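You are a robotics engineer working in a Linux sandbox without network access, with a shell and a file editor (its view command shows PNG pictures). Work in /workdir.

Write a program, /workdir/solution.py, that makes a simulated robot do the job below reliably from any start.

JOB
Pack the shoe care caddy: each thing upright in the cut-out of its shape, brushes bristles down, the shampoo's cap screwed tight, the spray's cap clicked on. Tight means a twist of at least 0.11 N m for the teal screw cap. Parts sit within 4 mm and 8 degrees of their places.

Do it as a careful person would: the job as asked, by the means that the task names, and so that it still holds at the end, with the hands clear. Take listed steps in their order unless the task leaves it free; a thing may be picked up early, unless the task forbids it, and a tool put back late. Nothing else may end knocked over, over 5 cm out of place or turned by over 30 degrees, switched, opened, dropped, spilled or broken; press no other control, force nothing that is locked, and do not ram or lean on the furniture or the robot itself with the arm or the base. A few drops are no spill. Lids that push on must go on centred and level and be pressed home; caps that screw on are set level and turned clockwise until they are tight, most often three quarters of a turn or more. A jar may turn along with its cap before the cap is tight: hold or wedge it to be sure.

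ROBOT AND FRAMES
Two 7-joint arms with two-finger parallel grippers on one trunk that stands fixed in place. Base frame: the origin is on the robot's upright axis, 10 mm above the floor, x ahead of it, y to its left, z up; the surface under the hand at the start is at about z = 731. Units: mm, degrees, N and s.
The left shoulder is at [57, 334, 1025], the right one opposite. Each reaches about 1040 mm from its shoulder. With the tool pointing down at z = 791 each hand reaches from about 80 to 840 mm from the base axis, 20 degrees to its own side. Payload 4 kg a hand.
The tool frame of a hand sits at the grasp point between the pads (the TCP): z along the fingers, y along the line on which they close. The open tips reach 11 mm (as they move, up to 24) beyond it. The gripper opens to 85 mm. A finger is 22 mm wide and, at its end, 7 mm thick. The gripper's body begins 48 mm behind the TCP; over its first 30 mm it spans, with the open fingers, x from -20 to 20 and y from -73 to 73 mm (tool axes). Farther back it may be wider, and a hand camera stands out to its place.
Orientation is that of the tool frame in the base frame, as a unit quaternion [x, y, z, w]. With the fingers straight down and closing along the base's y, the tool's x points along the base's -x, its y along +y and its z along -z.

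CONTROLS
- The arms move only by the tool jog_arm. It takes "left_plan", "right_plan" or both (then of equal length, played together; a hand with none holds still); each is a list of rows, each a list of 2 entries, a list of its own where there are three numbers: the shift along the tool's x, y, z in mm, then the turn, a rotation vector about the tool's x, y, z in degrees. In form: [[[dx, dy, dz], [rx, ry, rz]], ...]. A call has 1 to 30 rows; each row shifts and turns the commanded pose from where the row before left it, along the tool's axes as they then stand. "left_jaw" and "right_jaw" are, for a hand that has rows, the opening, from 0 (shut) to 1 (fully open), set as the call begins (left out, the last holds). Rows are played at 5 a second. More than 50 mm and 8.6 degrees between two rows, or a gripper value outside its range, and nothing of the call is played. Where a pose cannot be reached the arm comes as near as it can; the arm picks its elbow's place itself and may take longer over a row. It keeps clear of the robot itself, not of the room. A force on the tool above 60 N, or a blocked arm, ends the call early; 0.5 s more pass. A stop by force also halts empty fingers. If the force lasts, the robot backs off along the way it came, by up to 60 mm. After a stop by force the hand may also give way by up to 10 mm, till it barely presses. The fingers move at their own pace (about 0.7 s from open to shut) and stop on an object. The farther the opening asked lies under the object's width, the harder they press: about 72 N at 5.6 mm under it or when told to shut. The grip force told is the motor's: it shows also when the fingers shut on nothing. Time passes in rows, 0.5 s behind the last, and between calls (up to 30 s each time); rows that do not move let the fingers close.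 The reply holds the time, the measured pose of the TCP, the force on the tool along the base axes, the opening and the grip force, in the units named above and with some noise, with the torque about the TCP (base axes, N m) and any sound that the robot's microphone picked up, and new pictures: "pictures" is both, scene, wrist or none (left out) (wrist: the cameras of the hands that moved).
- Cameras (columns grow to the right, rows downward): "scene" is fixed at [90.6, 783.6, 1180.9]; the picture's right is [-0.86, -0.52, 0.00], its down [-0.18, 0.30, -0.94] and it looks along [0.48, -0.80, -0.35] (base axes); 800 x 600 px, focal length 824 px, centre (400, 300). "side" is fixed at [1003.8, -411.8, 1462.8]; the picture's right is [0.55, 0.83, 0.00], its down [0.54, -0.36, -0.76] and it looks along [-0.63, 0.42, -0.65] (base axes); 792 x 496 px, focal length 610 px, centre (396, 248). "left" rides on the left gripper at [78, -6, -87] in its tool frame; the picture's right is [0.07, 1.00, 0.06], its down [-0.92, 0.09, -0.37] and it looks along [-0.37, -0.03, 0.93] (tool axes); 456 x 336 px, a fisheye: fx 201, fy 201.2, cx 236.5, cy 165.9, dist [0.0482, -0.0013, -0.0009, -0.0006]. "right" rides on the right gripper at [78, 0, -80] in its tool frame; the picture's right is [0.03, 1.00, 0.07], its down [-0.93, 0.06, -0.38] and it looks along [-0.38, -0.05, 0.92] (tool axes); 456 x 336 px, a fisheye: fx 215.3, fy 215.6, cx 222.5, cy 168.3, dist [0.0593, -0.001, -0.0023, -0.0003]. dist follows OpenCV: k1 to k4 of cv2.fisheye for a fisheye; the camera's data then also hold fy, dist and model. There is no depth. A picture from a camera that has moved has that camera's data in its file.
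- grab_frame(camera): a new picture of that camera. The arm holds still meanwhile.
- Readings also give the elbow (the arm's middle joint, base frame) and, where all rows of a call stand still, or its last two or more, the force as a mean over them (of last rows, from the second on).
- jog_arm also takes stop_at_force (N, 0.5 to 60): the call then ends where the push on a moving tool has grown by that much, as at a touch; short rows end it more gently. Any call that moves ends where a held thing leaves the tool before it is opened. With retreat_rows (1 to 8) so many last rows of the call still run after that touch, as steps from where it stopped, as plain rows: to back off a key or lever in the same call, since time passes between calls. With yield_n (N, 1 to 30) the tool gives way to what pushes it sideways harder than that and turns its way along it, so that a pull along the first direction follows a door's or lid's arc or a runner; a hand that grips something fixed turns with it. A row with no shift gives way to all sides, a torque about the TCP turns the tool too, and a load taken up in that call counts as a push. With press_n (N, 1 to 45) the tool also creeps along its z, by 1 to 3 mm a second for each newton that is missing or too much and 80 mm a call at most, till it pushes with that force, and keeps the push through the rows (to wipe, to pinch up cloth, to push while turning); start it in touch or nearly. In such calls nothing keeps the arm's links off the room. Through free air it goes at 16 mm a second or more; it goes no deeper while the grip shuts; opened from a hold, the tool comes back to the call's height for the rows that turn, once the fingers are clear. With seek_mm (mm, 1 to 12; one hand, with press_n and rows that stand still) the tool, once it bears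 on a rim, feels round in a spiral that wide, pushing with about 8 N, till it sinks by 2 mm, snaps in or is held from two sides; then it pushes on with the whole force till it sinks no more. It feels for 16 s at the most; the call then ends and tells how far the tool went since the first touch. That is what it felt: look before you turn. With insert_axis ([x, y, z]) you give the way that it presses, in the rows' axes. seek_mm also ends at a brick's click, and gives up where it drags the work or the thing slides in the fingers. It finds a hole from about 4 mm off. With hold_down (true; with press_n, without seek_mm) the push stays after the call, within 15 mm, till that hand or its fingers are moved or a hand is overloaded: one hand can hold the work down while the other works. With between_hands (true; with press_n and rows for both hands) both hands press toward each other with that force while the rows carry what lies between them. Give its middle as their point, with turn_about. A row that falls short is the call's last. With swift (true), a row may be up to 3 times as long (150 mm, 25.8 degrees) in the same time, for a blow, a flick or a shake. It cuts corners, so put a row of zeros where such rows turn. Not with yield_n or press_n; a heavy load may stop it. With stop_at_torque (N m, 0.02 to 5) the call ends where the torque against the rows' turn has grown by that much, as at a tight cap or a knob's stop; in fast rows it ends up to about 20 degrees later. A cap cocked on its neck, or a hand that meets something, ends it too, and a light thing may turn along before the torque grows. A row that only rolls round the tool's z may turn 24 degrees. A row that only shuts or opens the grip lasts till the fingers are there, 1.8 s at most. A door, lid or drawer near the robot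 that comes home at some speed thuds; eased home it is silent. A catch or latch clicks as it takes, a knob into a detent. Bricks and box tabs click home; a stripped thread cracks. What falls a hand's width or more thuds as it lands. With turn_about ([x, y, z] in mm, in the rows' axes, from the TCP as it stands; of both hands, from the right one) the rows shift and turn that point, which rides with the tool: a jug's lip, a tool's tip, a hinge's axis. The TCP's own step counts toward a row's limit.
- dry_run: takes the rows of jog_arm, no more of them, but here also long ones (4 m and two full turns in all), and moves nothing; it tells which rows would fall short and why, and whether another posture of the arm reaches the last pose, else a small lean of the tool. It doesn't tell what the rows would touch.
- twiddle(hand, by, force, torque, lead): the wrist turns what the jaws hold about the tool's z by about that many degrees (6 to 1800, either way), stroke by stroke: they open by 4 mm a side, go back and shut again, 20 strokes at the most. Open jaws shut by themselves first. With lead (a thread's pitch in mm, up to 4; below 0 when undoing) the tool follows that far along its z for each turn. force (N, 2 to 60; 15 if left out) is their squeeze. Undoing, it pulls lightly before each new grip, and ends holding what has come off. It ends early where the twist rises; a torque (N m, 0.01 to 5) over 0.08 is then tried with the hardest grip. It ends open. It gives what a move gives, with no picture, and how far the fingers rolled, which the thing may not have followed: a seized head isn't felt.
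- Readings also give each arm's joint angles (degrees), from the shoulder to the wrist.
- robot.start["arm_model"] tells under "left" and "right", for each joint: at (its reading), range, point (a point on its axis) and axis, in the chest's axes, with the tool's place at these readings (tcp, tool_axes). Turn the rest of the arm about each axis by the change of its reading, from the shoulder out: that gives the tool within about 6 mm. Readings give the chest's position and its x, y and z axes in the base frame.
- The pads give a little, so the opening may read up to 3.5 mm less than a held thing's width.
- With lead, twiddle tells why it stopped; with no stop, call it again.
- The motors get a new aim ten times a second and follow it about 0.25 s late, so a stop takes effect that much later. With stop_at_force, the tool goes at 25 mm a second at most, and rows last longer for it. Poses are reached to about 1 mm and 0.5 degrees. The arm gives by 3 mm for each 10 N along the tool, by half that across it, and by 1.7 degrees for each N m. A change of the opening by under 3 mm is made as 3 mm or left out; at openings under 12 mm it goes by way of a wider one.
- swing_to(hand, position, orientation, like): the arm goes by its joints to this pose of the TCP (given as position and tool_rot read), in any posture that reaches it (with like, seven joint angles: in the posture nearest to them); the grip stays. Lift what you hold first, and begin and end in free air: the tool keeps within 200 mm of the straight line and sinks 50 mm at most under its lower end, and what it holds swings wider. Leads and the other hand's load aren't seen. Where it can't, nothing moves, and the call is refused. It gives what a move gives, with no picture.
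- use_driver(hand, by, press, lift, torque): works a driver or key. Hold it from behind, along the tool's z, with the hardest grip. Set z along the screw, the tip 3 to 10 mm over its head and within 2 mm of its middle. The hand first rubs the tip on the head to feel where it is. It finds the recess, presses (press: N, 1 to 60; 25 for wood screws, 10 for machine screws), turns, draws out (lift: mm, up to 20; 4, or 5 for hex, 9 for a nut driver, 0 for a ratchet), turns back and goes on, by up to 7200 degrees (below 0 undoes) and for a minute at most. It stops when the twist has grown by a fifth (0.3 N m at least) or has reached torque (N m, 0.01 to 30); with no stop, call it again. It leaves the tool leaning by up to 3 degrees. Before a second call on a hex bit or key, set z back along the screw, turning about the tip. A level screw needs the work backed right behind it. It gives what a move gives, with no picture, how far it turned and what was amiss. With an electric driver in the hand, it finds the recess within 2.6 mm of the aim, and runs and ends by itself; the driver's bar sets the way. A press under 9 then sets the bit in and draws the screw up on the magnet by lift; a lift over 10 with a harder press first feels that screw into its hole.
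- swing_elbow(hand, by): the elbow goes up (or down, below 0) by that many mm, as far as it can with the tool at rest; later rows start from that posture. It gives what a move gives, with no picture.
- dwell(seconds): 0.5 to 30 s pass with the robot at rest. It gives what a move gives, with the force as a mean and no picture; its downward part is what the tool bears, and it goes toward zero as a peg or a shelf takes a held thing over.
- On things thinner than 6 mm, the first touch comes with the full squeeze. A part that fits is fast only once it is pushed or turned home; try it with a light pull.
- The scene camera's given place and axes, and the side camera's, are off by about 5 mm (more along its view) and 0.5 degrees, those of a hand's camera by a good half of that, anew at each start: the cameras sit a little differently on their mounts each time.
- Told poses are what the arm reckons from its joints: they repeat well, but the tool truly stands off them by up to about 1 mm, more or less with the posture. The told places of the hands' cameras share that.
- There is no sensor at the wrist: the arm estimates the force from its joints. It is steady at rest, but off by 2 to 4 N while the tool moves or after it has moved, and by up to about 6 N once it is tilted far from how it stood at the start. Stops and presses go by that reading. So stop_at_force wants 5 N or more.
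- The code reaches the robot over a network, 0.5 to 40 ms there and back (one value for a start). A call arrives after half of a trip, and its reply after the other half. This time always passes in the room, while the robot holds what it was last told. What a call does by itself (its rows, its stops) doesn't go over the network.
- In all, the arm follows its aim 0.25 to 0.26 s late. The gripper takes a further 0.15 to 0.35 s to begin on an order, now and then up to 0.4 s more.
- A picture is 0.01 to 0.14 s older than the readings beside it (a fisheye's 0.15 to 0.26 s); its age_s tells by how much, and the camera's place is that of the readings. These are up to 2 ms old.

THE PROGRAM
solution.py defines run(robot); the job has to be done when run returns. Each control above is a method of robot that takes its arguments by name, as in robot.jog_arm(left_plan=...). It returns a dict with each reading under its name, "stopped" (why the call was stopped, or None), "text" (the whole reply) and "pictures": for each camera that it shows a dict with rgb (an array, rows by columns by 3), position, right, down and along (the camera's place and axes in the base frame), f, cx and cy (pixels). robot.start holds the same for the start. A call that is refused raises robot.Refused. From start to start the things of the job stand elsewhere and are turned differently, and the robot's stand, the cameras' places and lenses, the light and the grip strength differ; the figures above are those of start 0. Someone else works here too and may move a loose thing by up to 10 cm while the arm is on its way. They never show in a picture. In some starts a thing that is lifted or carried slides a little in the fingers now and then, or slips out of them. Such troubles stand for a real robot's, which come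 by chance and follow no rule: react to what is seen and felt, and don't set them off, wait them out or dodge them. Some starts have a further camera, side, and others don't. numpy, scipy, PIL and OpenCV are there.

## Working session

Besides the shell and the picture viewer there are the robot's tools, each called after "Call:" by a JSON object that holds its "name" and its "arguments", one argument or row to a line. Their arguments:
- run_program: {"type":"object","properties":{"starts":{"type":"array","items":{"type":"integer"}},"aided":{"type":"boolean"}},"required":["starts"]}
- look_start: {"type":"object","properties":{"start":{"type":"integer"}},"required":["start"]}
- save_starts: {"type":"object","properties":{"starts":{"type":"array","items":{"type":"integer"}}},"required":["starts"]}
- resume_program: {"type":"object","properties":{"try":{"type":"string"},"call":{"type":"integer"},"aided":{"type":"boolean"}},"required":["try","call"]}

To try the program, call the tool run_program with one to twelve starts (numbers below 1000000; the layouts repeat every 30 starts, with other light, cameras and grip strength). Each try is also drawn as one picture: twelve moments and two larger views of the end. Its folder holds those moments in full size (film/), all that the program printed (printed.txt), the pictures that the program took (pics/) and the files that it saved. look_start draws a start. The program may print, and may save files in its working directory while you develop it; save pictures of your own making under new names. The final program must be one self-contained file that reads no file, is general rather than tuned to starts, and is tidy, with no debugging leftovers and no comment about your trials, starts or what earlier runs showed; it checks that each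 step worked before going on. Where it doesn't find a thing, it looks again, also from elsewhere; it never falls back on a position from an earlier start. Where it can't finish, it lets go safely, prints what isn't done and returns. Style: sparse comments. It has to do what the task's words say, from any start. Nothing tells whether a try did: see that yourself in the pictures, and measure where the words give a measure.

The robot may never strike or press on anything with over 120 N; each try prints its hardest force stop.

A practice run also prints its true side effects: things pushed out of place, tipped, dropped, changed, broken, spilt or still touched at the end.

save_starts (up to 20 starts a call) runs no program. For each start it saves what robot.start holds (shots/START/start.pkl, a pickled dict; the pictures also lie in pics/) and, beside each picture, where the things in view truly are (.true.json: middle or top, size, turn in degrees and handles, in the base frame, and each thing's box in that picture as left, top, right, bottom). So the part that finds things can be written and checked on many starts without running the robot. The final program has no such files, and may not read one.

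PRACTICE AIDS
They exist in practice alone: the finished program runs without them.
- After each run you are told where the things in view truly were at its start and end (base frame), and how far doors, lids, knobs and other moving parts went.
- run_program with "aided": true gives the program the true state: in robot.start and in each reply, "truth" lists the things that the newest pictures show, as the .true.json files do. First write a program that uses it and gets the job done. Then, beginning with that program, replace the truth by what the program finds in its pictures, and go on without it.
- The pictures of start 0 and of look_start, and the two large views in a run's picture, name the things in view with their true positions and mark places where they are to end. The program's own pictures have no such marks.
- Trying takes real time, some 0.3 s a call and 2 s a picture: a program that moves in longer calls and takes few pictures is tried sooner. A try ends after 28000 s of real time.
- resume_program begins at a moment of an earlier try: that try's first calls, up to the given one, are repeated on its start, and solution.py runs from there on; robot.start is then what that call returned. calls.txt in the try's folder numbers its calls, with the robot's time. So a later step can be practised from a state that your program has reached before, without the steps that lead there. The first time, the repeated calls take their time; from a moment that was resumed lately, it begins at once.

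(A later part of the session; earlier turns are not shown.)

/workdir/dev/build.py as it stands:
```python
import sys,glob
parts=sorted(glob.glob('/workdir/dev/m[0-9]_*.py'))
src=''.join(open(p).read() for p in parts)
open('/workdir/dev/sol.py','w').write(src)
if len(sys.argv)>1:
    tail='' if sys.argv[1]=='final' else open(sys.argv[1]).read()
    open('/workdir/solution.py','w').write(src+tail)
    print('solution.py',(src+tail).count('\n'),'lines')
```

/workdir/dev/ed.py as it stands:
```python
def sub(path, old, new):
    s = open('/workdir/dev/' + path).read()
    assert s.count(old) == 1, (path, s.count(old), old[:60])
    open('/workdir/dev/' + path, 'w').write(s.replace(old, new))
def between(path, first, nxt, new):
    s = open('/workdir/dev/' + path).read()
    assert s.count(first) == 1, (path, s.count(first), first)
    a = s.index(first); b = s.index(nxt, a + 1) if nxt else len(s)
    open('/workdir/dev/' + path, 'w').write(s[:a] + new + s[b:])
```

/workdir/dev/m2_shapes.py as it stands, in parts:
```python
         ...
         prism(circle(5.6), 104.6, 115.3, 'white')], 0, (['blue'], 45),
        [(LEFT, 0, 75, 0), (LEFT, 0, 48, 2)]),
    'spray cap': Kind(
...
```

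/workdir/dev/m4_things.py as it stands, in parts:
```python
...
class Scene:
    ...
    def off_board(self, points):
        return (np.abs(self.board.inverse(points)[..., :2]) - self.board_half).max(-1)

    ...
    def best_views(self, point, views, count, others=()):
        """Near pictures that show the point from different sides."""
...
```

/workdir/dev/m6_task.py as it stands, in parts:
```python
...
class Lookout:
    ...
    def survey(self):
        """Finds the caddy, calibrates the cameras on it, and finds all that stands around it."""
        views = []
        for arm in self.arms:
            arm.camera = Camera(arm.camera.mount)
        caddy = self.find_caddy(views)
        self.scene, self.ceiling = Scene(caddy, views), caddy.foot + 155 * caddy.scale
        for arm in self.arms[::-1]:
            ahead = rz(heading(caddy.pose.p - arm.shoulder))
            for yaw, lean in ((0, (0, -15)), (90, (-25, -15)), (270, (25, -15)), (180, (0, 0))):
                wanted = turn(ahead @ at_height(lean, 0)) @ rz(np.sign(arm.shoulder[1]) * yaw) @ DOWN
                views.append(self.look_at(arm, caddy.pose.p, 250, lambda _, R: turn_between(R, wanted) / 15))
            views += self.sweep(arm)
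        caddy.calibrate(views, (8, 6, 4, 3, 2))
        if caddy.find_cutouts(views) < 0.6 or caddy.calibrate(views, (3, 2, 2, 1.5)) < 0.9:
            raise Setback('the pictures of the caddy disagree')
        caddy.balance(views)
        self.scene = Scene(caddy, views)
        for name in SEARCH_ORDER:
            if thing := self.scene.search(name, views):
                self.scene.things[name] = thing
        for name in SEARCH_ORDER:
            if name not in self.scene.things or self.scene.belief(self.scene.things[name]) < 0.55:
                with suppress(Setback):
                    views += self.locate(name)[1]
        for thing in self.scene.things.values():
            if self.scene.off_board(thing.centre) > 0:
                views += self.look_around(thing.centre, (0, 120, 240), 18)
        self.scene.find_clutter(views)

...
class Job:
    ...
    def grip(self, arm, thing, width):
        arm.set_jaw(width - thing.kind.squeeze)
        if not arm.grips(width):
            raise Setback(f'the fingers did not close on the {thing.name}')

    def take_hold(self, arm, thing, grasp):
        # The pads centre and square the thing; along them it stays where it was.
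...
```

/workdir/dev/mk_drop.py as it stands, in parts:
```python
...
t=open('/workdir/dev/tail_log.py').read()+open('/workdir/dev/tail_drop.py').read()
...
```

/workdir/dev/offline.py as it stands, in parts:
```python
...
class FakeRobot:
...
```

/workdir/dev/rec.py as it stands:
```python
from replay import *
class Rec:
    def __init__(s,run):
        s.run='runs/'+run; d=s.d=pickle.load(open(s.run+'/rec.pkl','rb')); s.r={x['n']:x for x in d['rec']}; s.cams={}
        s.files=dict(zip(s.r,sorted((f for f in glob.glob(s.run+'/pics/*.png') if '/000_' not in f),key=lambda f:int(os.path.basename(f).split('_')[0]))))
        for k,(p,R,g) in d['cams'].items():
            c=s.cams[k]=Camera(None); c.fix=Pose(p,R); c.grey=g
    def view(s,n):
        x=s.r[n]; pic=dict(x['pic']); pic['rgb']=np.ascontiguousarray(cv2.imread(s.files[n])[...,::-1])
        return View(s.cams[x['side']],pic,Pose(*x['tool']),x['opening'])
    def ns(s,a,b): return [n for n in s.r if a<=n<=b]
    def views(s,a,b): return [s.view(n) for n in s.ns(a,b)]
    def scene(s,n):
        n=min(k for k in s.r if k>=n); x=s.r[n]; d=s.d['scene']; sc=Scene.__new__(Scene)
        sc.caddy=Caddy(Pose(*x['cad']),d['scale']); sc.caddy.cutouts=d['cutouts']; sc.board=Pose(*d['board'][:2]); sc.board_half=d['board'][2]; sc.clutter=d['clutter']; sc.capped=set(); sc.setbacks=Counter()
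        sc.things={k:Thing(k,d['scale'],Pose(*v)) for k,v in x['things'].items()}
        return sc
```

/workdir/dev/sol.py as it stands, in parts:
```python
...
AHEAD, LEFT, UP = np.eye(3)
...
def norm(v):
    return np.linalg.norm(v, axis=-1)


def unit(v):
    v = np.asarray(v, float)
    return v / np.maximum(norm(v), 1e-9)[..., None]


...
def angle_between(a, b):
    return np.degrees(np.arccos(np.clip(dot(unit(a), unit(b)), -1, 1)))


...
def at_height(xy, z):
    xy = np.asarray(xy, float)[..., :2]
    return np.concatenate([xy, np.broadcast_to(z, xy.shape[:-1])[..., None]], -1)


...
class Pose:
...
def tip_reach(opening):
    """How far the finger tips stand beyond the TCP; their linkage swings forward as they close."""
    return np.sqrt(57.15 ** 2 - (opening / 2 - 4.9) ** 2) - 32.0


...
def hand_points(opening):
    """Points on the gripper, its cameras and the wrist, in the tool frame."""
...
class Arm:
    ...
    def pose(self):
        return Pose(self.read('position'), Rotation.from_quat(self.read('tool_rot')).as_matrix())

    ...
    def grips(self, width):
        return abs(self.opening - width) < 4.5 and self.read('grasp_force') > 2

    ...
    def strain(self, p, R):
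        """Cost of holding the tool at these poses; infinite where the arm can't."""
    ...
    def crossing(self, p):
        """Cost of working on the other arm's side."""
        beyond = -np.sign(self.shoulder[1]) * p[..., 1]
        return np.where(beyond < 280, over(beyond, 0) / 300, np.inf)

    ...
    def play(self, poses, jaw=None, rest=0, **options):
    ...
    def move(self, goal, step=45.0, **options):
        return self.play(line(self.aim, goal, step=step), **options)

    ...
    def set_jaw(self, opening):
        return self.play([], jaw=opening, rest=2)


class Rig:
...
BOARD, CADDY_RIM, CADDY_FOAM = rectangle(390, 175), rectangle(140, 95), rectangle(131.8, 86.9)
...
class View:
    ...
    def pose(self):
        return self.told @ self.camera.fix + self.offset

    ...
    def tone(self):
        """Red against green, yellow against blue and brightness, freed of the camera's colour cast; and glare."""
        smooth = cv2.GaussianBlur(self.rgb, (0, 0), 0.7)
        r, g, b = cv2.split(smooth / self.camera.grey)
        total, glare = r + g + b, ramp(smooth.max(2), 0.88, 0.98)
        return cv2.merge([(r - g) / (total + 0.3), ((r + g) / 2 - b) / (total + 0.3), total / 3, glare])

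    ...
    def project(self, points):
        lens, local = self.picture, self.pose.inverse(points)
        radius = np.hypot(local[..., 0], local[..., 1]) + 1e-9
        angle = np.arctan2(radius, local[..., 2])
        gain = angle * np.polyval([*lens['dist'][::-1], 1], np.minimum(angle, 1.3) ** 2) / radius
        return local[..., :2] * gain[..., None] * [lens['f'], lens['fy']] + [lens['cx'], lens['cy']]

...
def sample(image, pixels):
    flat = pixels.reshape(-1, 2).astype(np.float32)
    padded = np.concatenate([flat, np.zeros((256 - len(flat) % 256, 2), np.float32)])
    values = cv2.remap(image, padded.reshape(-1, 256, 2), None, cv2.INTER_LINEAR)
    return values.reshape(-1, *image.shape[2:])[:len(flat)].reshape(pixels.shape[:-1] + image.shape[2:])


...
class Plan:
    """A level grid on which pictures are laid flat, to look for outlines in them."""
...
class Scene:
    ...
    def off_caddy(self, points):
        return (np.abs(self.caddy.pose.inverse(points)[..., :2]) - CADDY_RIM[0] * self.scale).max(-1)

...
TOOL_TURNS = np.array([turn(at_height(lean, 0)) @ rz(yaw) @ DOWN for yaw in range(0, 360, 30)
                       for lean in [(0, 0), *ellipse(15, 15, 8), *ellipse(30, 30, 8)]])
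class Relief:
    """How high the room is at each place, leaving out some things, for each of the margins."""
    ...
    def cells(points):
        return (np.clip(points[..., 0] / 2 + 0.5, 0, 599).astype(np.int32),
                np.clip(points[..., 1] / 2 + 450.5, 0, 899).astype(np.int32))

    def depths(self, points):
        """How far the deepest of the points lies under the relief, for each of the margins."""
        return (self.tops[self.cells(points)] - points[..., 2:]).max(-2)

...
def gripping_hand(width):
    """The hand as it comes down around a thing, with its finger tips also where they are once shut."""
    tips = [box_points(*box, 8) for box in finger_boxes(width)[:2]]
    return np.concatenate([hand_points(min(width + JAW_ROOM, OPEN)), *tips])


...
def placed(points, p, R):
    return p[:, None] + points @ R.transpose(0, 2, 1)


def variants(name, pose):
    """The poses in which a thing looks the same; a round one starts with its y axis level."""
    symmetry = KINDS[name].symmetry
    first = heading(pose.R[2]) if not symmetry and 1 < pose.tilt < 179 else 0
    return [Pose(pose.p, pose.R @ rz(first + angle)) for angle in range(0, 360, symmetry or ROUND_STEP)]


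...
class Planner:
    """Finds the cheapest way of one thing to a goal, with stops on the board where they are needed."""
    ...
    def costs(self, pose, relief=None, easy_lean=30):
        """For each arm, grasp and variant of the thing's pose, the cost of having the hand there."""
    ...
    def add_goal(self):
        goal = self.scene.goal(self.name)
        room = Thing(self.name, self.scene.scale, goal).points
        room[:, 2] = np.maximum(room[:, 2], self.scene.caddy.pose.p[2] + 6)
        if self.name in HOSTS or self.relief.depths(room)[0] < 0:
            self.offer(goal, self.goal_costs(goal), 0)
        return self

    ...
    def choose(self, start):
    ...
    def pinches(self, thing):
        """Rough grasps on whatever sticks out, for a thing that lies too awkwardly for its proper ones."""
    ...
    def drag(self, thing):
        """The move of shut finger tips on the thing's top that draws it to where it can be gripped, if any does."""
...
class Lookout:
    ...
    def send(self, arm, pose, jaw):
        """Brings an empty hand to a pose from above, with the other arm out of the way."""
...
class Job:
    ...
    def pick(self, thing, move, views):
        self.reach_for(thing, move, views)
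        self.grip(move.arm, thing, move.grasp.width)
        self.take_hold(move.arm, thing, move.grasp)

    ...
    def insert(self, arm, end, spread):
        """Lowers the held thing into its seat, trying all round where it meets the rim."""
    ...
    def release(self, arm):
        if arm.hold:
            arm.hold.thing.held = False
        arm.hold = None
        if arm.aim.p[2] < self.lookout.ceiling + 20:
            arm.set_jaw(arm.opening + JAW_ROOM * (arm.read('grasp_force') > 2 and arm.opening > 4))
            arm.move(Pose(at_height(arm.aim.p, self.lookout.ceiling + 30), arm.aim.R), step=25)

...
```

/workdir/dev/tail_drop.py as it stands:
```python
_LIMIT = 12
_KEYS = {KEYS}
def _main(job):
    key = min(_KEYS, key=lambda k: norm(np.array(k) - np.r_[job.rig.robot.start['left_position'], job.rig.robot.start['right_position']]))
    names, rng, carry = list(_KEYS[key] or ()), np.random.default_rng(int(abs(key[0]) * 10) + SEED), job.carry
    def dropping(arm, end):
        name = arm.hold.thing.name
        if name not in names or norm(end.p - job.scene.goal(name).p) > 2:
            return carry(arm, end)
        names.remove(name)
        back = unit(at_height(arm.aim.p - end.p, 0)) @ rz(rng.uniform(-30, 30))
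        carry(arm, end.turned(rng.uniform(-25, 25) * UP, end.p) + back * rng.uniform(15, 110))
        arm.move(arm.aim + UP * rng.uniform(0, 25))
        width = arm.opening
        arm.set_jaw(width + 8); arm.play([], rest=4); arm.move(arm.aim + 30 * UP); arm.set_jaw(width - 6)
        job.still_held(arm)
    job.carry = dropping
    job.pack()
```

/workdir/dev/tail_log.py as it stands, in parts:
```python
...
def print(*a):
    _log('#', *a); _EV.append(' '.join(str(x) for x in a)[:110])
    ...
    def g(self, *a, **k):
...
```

```bash
cd /workdir/dev; export OMP_NUM_THREADS=1 OPENBLAS_NUM_THREADS=1; cp -r /workdir/dev /tmp/dev_backup_ctx 2>/dev/null; python - <<'EOF'
from ed import *
between('m4_things.py','    def find_clutter(self, views):','    def best_views(','''    def colourful(self, view, points):
        """For each point, whether the picture shows an unknown colourful thing there, and whether it shows none."""
        mask = (norm(view.tone[..., :2]) > 0.075).astype(np.float32)
        for thing in self.things.values():
            outline = cv2.convexHull(view.project(thing.corners).round().astype(np.int32))
            cv2.polylines(cv2.fillConvexPoly(mask, outline, 0), [outline], True, 0, 5)
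        pixels = view.project(points)
        shown = sample(mask, pixels)
        return sample(view.open_view, pixels)[:, None] * np.c_[shown, 1 - shown]

    def find_clutter(self, views):
        """Points beside the board that look colourful in nearly every picture."""
        points = Plan(self.board, np.ceil((self.board_half + 230) / 4).astype(int), 8.0).points
        points = (points[self.off_board(points) > 12][:, None] + UP * np.arange(0, 320, 10.0)[:, None]).reshape(-1, 3)
        votes = np.zeros((len(points), 2))
        for view in views:
            votes += self.colourful(view, points)
            points, votes = points[votes[:, 1] < 2.5], votes[votes[:, 1] < 2.5]
        self.keep_clutter(points[votes[:, 0] > 3.5 + 4 * votes[:, 1]])

    def trim_clutter(self, views):
        if len(self.clutter):
            self.keep_clutter(self.clutter[sum(self.colourful(view, self.clutter)[:, 1] for view in views) < 1.5])

    def keep_clutter(self, points):
        _, column, filled = np.unique(points[:, :2], axis=0, return_inverse=True, return_counts=True)
        self.clutter = points[filled[column] * 35 > points[:, 2] - self.board.p[2]]

''')
EOF
cd ..; python dev/build.py; cat > /tmp/f2.py <<'EOF'
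import sys; sys.path.insert(0,'/workdir/dev')
from offline import *
from rec import Rec
r=Rec('022_start22'); sc=r.scene(520); rig=Rig(FakeRobot(22)); name='spray can'; th=sc.things[name]
def pic():
    R=Relief(sc,[name]); im=R.tops[...,0]; c=R.cells(th.centre)
    im=np.clip((im-sc.board.p[2]+20)*1.5,0,255).astype(np.uint8); im=cv2.cvtColor(im,cv2.COLOR_GRAY2BGR)
    im[R.cells(th.points)]=(0,0,255)
    im=im[c[0]-112:c[0]+56,c[1]-84:c[1]+84]
    return cv2.resize(im[::-1,::-1],None,fx=2,fy=2,interpolation=cv2.INTER_NEAREST)
ns=r.ns(498,514); print(ns)
a=pic(); print(len(sc.clutter))
sc.trim_clutter([r.view(n) for n in ns]); print(len(sc.clutter))
b=pic()
cv2.imwrite('/tmp/can22.png',np.hstack([a,b]+[r.view(n).picture['rgb'][...,::-1] for n in ns[1:2]]))
m=Planner(sc,rig.arms,name).add_goal().choose(th.pose); print(m.cost, m.arm.side, m.grasp.pose.p)
P=Planner(sc,rig.arms,name); c=P.costs(th.pose); print(np.isfinite(c).sum(), c.min())
print(th.pose.R.round(2),[(a.shoulder.round(),a.reach,a.hand) for a in rig.arms])
print(len(P.pinches(th)), P.drag(th))
EOF
python /tmp/f2.py
```

```text
[498, 500, 502, 505, 507, 509, 512, 514]
7912
7416
inf left [-19.48   0.    49.67]
0 inf
[[ 0.   -0.65  0.76]
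 [ 0.    0.76  0.65]
 [-1.   -0.    0.  ]] [(array([  59.,  335., 1025.]), np.float64(728.2248117155384), np.float64(309.5005492725556)), (array([  62., -335., 1025.]), np.float64(728.1547475789018), np.float64(309.5000161550891))]
0 Move(cost=np.float64(10.170950504947697), arm=<sol.Arm object at 0x7f9b46244f50>, grasp=Grasp(pose=Pose(p=array([-39.8 ,   9.64,  47.24]), R=array([[-0.25,  0.43,  0.87],
       [-0.94,  0.11, -0.33],
       [-0.23, -0.89,  0.38]])), width=0.0, cost=0), start=Pose(p=array([ 811.45, -133.19,  681.31]), R=array([[ 0.  , -0.65,  0.76],
       [ 0.  ,  0.76,  0.65],
       [-1.  , -0.  ,  0.  ]])), end=Pose(p=array([795.92, -75.23, 681.31]), R=array([[ 0.  , -0.65,  0.76],
       [ 0.  ,  0.76,  0.65],
       [-1.  , -0.  ,  0.  ]])))
```

View /tmp/can22.png

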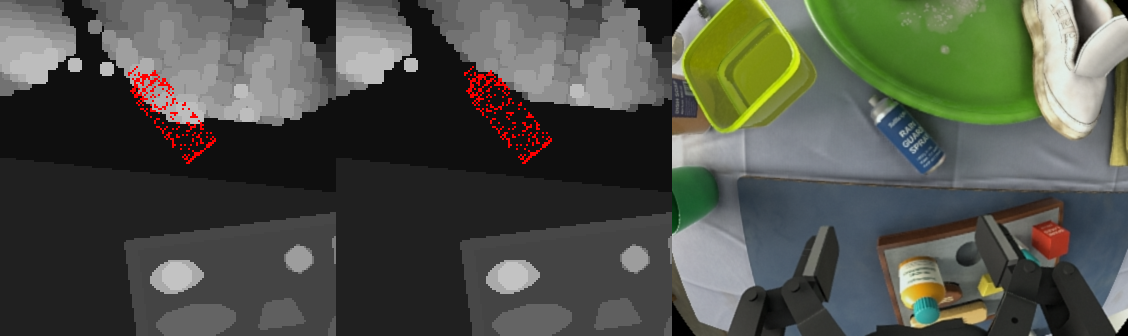

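```bash
cd /workdir/dev; export OMP_NUM_THREADS=1 OPENBLAS_NUM_THREADS=1; python - <<'EOF'
from ed import *
sub('m2_shapes.py',"[(LEFT, 0, 75, 0), (LEFT, 0, 48, 2)]),","[(LEFT, 0, 75, 0), (LEFT, 0, 48, 2), (LEFT, 0, 20, 7)]),")
sub('m6_task.py',"""        scene.things[name] = thing
        return thing, doubtful[thing]
""","""        scene.things[name] = thing
        if scene.off_board(thing.corners).max() > 0:
            scene.trim_clutter(doubtful[thing])
        return thing, doubtful[thing]
""")
sub('m6_task.py',"""        arm.set_jaw(width - thing.kind.squeeze)
        if not arm.grips(width):
            raise""","""        arm.set_jaw(width - thing.kind.squeeze)
        if not arm.grips(width):
            arm.play([], rest=2)
        if not arm.grips(width):
            raise""")
EOF
cd ..; python dev/build.py; python /tmp/f2.py; grep -l "did not close on the spray cap" runs/022*/log.txt; for f in $(grep -l "did not close on the spray cap" runs/022*/log.txt); do grep -B9 -A3 "did not close on the spray cap" $f | cut -c1-260; done
```

```text
[498, 500, 502, 505, 507, 509, 512, 514]
7912
7416
inf left [-19.48   0.    49.67]
0 inf
[[ 0.   -0.65  0.76]
 [ 0.    0.76  0.65]
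 [-1.   -0.    0.  ]] [(array([  59.,  335., 1025.]), np.float64(728.2248117155384), np.float64(309.5005492725556)), (array([  62., -335., 1025.]), np.float64(728.1547475789018), np.float64(309.5000161550891))]
0 Move(cost=np.float64(10.170950504947697), arm=<sol.Arm object at 0x7f8beda2cf50>, grasp=Grasp(pose=Pose(p=array([-39.8 ,   9.64,  47.24]), R=array([[-0.25,  0.43,  0.87],
       [-0.94,  0.11, -0.33],
       [-0.23, -0.89,  0.38]])), width=0.0, cost=0), start=Pose(p=array([ 811.45, -133.19,  681.31]), R=array([[ 0.  , -0.65,  0.76],
       [ 0.  ,  0.76,  0.65],
       [-1.  , -0.  ,  0.  ]])), end=Pose(p=array([795.92, -75.23, 681.31]), R=array([[ 0.  , -0.65,  0.76],
       [ 0.  ,  0.76,  0.65],
       [-1.  , -0.  ,  0.  ]])))
runs/022_start18/log.txt
 647 1339.3 < track spray cap at [ 386.5 -155.5  798.7] tilt 90 sc 0.66 | err [-0.5 -0.5  0.7] tilt 90 yaw 0.0
 648 1340.2 .   jog_a r 2 {} [ 386.5 -141.6  849.1] yaw -90.4 [-45.   1.] F [0.9 0.5 0.5] T [ 0.03  0.04 -0.32] w 55.4 0.2 | q [ 36.  52. -26.  89.  40.  90.  11.]
 649 1340.2 .   look right
 649 1340.2 < track spray cap at [ 386.5 -155.5  798.9] tilt 90 sc 0.66 | err [-0.5 -0.5  0.9] tilt 90 yaw 0.0
 650 1342.6 .   jog_a r 9 {'stop_at_force': 7} [ 386.4 -141.2  809.8] yaw -90.6 [-45.   0.] F [ 0.3 -0.1  0.8] T [ 0.19  0.08 -0.24] w 55.4 0.1 | q [ 36.  56. -25.  90.  41.  86.   9.]
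 651 1342.6 .   look right
 651 1342.6 < track spray cap at [ 386.5 -155.5  798.9] tilt 90 sc 0.66 | err [-0.5 -0.5  0.9] tilt 90 yaw 0.0
 652 1343.3 .   jog_a r 1 {'stop_at_force': 7} [ 386.5 -141.2  810. ] yaw -90.6 [-45.   0.] F [ 0.2 -0.2  0.8] T [ 0.19  0.07 -0.22] w 55.4 0.2 | q [ 36.  56. -25.  90.  41.  86.   9.]
 653 1345.4 .   jog_a r 2 {'right_jaw': 0.46} [ 386.6 -140.7  809.1] yaw -90.6 [-45.   0.] F [0.4 0.1 1.6] T [ 0.19  0.13 -0.23] w 49.5 1.8 | q [ 37.  56. -25.  90.  41.  86.   9.]
 653 1345.4 ! SETBACK the fingers did not close on the spray cap
 654 1346.8 .   jog_a r 2 {'right_jaw': 0.58} [ 386.8 -141.5  810.1] yaw -90.6 [-45.   0.] F [0.6 1.1 1.4] T [ 0.01  0.18 -0.3 ] w 49.9 0.1 | q [ 36.  56. -25.  90.  41.  85.   9.]
 655 1348.7 .   jog_a r 7 {} [ 386.3 -141.   962.5] yaw -90.5 [-45.   0.] F [0.3 0.1 0.5] T [ 0.21  0.26 -0.24] w 49.9 0.0 | q [ 35.  42. -28.  84.  37. 102.  19.]
 655 1348.7 > advance === spray cap
```

```bash
cd /workdir; export OMP_NUM_THREADS=1 OPENBLAS_NUM_THREADS=1; cat >> /tmp/f2.py <<'EOF'
pose=th.pose
frames = np.array([v.R for v in variants(name, pose)])
p = pose.p + np.array([frames @ g.pose.p for g in P.grasps]); R = np.array([frames @ g.pose.R for g in P.grasps])
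lean, slant = angle_between(R[..., 2], -UP), np.abs(angle_between(R[..., 1], UP) - 90)
ok=(lean<58)&(slant<31)
for arm in rig.arms:
    s=arm.strain(p,R)+arm.strain(p+30*UP,R)+arm.crossing(p)
    print(arm.side, ok.sum(), (ok&np.isfinite(s)).sum())
    for i,j in list(zip(*np.nonzero(ok&np.isfinite(s))))[::3]:
        pts=placed(gripping_hand(P.grasps[i].width),p[i,j][None],R[i,j][None])[0]
        d=P.relief.depths(pts[:,None])[:,0]; k=d.argmax()
        print(P.grasps[i].pose.p.round(),'lean %.0f slant %.0f'%(lean[i,j],slant[i,j]),d.max().round(1),pts[k].round())
EOF
python /tmp/f2.py | tail -50
```

```text
[498, 500, 502, 505, 507, 509, 512, 514]
7912
7416
inf left [-19.48   0.    49.67]
0 inf
[[ 0.   -0.65  0.76]
 [ 0.    0.76  0.65]
 [-1.   -0.    0.  ]] [(array([  59.,  335., 1025.]), np.float64(728.2248117155384), np.float64(309.5005492725556)), (array([  62., -335., 1025.]), np.float64(728.1547475789018), np.float64(309.5000161550891))]
0 Move(cost=np.float64(10.170950504947697), arm=<sol.Arm object at 0x7f8f9f790f50>, grasp=Grasp(pose=Pose(p=array([-39.8 ,   9.64,  47.24]), R=array([[-0.25,  0.43,  0.87],
       [-0.94,  0.11, -0.33],
       [-0.23, -0.89,  0.38]])), width=0.0, cost=0), start=Pose(p=array([ 811.45, -133.19,  681.31]), R=array([[ 0.  , -0.65,  0.76],
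       [ 0.  ,  0.76,  0.65],
       [-1.  , -0.  ,  0.  ]])), end=Pose(p=array([795.92, -75.23, 681.31]), R=array([[ 0.  , -0.65,  0.76],
       [ 0.  ,  0.76,  0.65],
       [-1.  , -0.  ,  0.  ]])))
left 520 22
[-20.   0.  57.] lean 41 slant 30 65.6 [ 876. -118.  695.]
[-17.   0.  34.] lean 41 slant 30 55.5 [ 863. -129.  695.]
[-19.   0.  39.] lean 33 slant 30 54.8 [ 862. -129.  696.]
[13.  0. 36.] lean 41 slant 30 63.6 [ 863. -125.  687.]
[-13.   0.  11.] lean 41 slant 30 37.2 [ 680. -117.  747.]
[-15.   0.  14.] lean 33 slant 30 23.4 [ 675. -110.  761.]
[19.  0. 13.] lean 33 slant 30 3.8 [ 800. -108.  661.]
[20.  0.  7.] lean 41 slant 30 39.0 [693. -88. 729.]
right 520 64
[-19.   0.  50.] lean 47 slant 15 91.1 [ 875. -120.  669.]
[-17.   0.  59.] lean 30 slant 0 86.3 [ 879. -119.  674.]
[19.  0. 64.] lean 33 slant 30 66.5 [ 877. -119.  694.]
[20.  0. 57.] lean 30 slant 0 82.8 [ 875. -117.  678.]
[-11.   0.  33.] lean 52 slant 30 103.5 [ 872. -167.  677.]
[-19.   0.  25.] lean 52 slant 30 96.2 [ 869. -175.  684.]
[-17.   0.  34.] lean 30 slant 0 78.9 [ 870. -127.  682.]
[-20.   0.  32.] lean 33 slant 15 82.1 [ 867. -171.  698.]
[19.  0. 39.] lean 33 slant 30 54.8 [ 862. -129.  696.]
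[13.  0. 36.] lean 33 slant 15 88.7 [ 869. -167.  692.]
[20.  0. 32.] lean 30 slant 0 71.8 [ 873. -124.  689.]
[14.  0. 30.] lean 52 slant 30 101.1 [ 871. -169.  679.]
[-11.   0.   7.] lean 52 slant 30 85.8 [ 862. -181.  685.]
[-19.   0.  -1.] lean 52 slant 30 72.3 [ 713. -232.  687.]
[-17.   0.   9.] lean 30 slant 0 26.6 [ 861. -167.  724.]
[-20.   0.   7.] lean 33 slant 15 69.8 [ 866. -176.  711.]
[15.  0. 14.] lean 15 slant 0 34.5 [ 861. -167.  716.]
[19.  0. 13.] lean 15 slant 0 30.7 [ 861. -168.  720.]
[13.  0. 11.] lean 30 slant 0 30.1 [ 863. -166.  720.]
[17.  0.  9.] lean 33 slant 15 73.2 [ 867. -174.  707.]
[11.  0.  7.] lean 52 slant 30 85.8 [ 862. -181.  685.]
[19.  0. -1.] lean 52 slant 30 68.4 [ 859. -190.  692.]
```

```bash
cd /workdir; cat dev/mk_drop.py; ls dev/*.py; tail -n 32 solution.py | cut -c1-240
```

```text
import sys,pickle,subprocess
plan=eval(sys.argv[1]); keys={}
N=dict(e='eraser',o='oval brush',b='sole brush',t='wax tin',w='whitener stick',p='lace packet',s='shampoo',c='screw cap',n='spray can',k='spray cap')
for s,k in plan.items():
    d=pickle.load(open(f'/workdir/shots/{s}/start.pkl','rb')); keys[tuple(d['left_position'])+tuple(d['right_position'])]=[N[c] for c in k]
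assert len(keys)==len(plan)
t=open('/workdir/dev/tail_log.py').read()+open('/workdir/dev/tail_drop.py').read()
open('/tmp/tail_s.py','w').write(t.replace('{KEYS}',repr(keys)).replace('SEED',sys.argv[2]))
subprocess.run(['python','/workdir/dev/build.py','/tmp/tail_s.py'])
dev/ba0.py
dev/base0.py
dev/build.py
dev/cam0.py
dev/ed.py
dev/exams.py
dev/exp2.py
dev/holds.py
dev/m1_motion.py
dev/m2_shapes.py
dev/m3_vision.py
dev/m4_things.py
dev/m5_plan.py
dev/m6_task.py
dev/mk_drop.py
dev/mk_stress.py
dev/mont.py
dev/motion.py
dev/offline.py
dev/rec.py
dev/replay.py
dev/sol.py
dev/t1.py
dev/t_cal.py
dev/t_col.py
dev/t_col2.py
dev/t_ends.py
dev/t_find.py
dev/t_follow.py
dev/t_hold.py
dev/t_odd.py
dev/t_over.py
dev/t_plan.py
dev/t_relief.py
dev/t_scatter.py
dev/t_scene.py
dev/t_sight.py
dev/t_sizes.py
dev/t_tune.py
dev/tab.py
dev/tail_drop.py
dev/tail_log.py
dev/tail_noise.py
dev/tail_rec.py
dev/tail_stress.py
    job.pack()
def run(robot):
    _TRUTH.update({t['name']: t for t in robot.start.get('truth') or []})
    t0 = _time.time(); job = _G['job'] = Job(robot)
    try:
        _main(job)
        job.finish()
    except Exception:
        _log(_tb.format_exc()); _EV.append(_tb.format_exc()[-90:])
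    sc = job.scene
    _pk.dump(dict(rec=_REC, cams={a.side: (a.camera.fix.p, a.camera.fix.R, a.camera.grey) for a in job.arms},
                  scene=sc and dict(scale=sc.scale, cutouts=sc.caddy.cutouts, board=(sc.board.p, sc.board.R, sc.board_half), clutter=sc.clutter)), open('rec.pkl', 'wb'))
    open('log.txt', 'w').write('\n'.join(_LOG) + '\n')
    _print('calls %d t %.0f real %.0f cpu %.0f |' % (_G['n'], _G['t'], _time.time() - t0, _time.process_time()), ' | '.join(e + (lambda n: '*%d' % n if n > 1 else '')(len(list(g))) for e, g in __import__('itertools').groupby(_EV))[:900])
_LIMIT = 12
_KEYS = {(437.0, 142.0, 1104.6, 424.2, -177.9, 1100.3): ['eraser', 'whitener stick'], (531.9, 333.8, 982.6, 506.8, -195.9, 994.6): ['oval brush', 'shampoo'], (449.9, 94.9, 1049.7, 490.5, -235.3, 1015.4): ['sole brush', 'screw cap'], (518.9,
def _main(job):
    key = min(_KEYS, key=lambda k: norm(np.array(k) - np.r_[job.rig.robot.start['left_position'], job.rig.robot.start['right_position']]))
    names, rng, carry = list(_KEYS[key] or ()), np.random.default_rng(int(abs(key[0]) * 10) + 1), job.carry
    def dropping(arm, end):
        name = arm.hold.thing.name
        if name not in names or norm(end.p - job.scene.goal(name).p) > 2:
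            return carry(arm, end)
        names.remove(name)
        back = unit(at_height(arm.aim.p - end.p, 0)) @ rz(rng.uniform(-30, 30))
        carry(arm, end.turned(rng.uniform(-25, 25) * UP, end.p) + back * rng.uniform(15, 110))
        arm.move(arm.aim + UP * rng.uniform(0, 25))
        width = arm.opening
        arm.set_jaw(width + 8); arm.play([], rest=4); arm.move(arm.aim + 30 * UP); arm.set_jaw(width - 6)
        job.still_held(arm)
    job.carry = dropping
    job.pack()
```

```bash
cd /workdir; cat dev/tail_drop.py | head -5; cat >> dev/tail_drop.py <<'EOF'
_plain_main = _main
def _shove(job, rng):
    sc = job.scene; cad = sc.caddy.pose; half = CADDY_RIM[0] * sc.scale; relief = Relief(sc); best = None
    loose = [t for t in sc.things.values() if sc.off_caddy(t.centre) > 0]
    for ax, sg, arm, R, dist in product((0, 1), (1, -1), job.arms, TOOL_TURNS[::17], (30, 50, 75)):
        way = cad.R[:, ax] * sg
        if any(sc.off_caddy(t.points - way * dist).min() < 15 for t in loose) or sc.off_board(cad(at_height(CADDY_RIM * sc.scale, 0)) + way * dist).max() > 0: continue
        p = at_height(cad.p - way * (half[ax] + 28) + cad.R[:, 1 - ax] * 20, sc.board.p[2] + 8 + tip_reach(0))
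        tool = Pose(p, R)
        cost = arm.strain(p, R) + arm.strain(p + way * (dist + 16), R) + arm.crossing(p) + relief.cost(tool(hand_points(0))) - dist / 10
        if np.isfinite(cost) and (best is None or cost < best[0]): best = cost, arm, tool, way * (dist + 16)
    if not best: return print('no shove')
    _, arm, tool, way = best
    job.lookout.send(arm, tool, 0); arm.move(tool + way, step=5); arm.move(arm.aim + -unit(way) * 10); job.release(arm)
    print('shoved', way.round())
def _main(job):
    key = min(_KEYS, key=lambda k: norm(np.array(k) - np.r_[job.rig.robot.start['left_position'], job.rig.robot.start['right_position']]))
    shoves = [n[6:] for n in _KEYS[key] if n.startswith('shove ')]; pick = job.pick
    def shoving(thing, move, views):
        if thing.name in shoves:
            shoves.remove(thing.name); _shove(job, None)
        pick(thing, move, views)
    job.pick = shoving
    _plain_main(job)
EOF
sed -i "s/=\[N\[c\] for c in k\]/=[N[c] if c in N else 'shove '+N[c.lower()] for c in k]/" dev/mk_drop.py; ls shots | tr '\n' ' '; python dev/mk_drop.py "{22:'tn',3:'OP',5:'EN',8:'BC',9:'TK',12:'nk',14:'nc',16:'wn'}" 1
```

```text
_LIMIT = 12
_KEYS = {KEYS}
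def _main(job):
    key = min(_KEYS, key=lambda k: norm(np.array(k) - np.r_[job.rig.robot.start['left_position'], job.rig.robot.start['right_position']]))
    names, rng, carry = list(_KEYS[key] or ()), np.random.default_rng(int(abs(key[0]) * 10) + SEED), job.carry
0 1 10 1000 11 12 13 14 15 16 17 18 19 2 20 21 22 23 24 25 26 27 28 29 3 30 31 36 4 40 41 49 5 54321 6 61 7 79 8 9 solution.py 2205 lines
```

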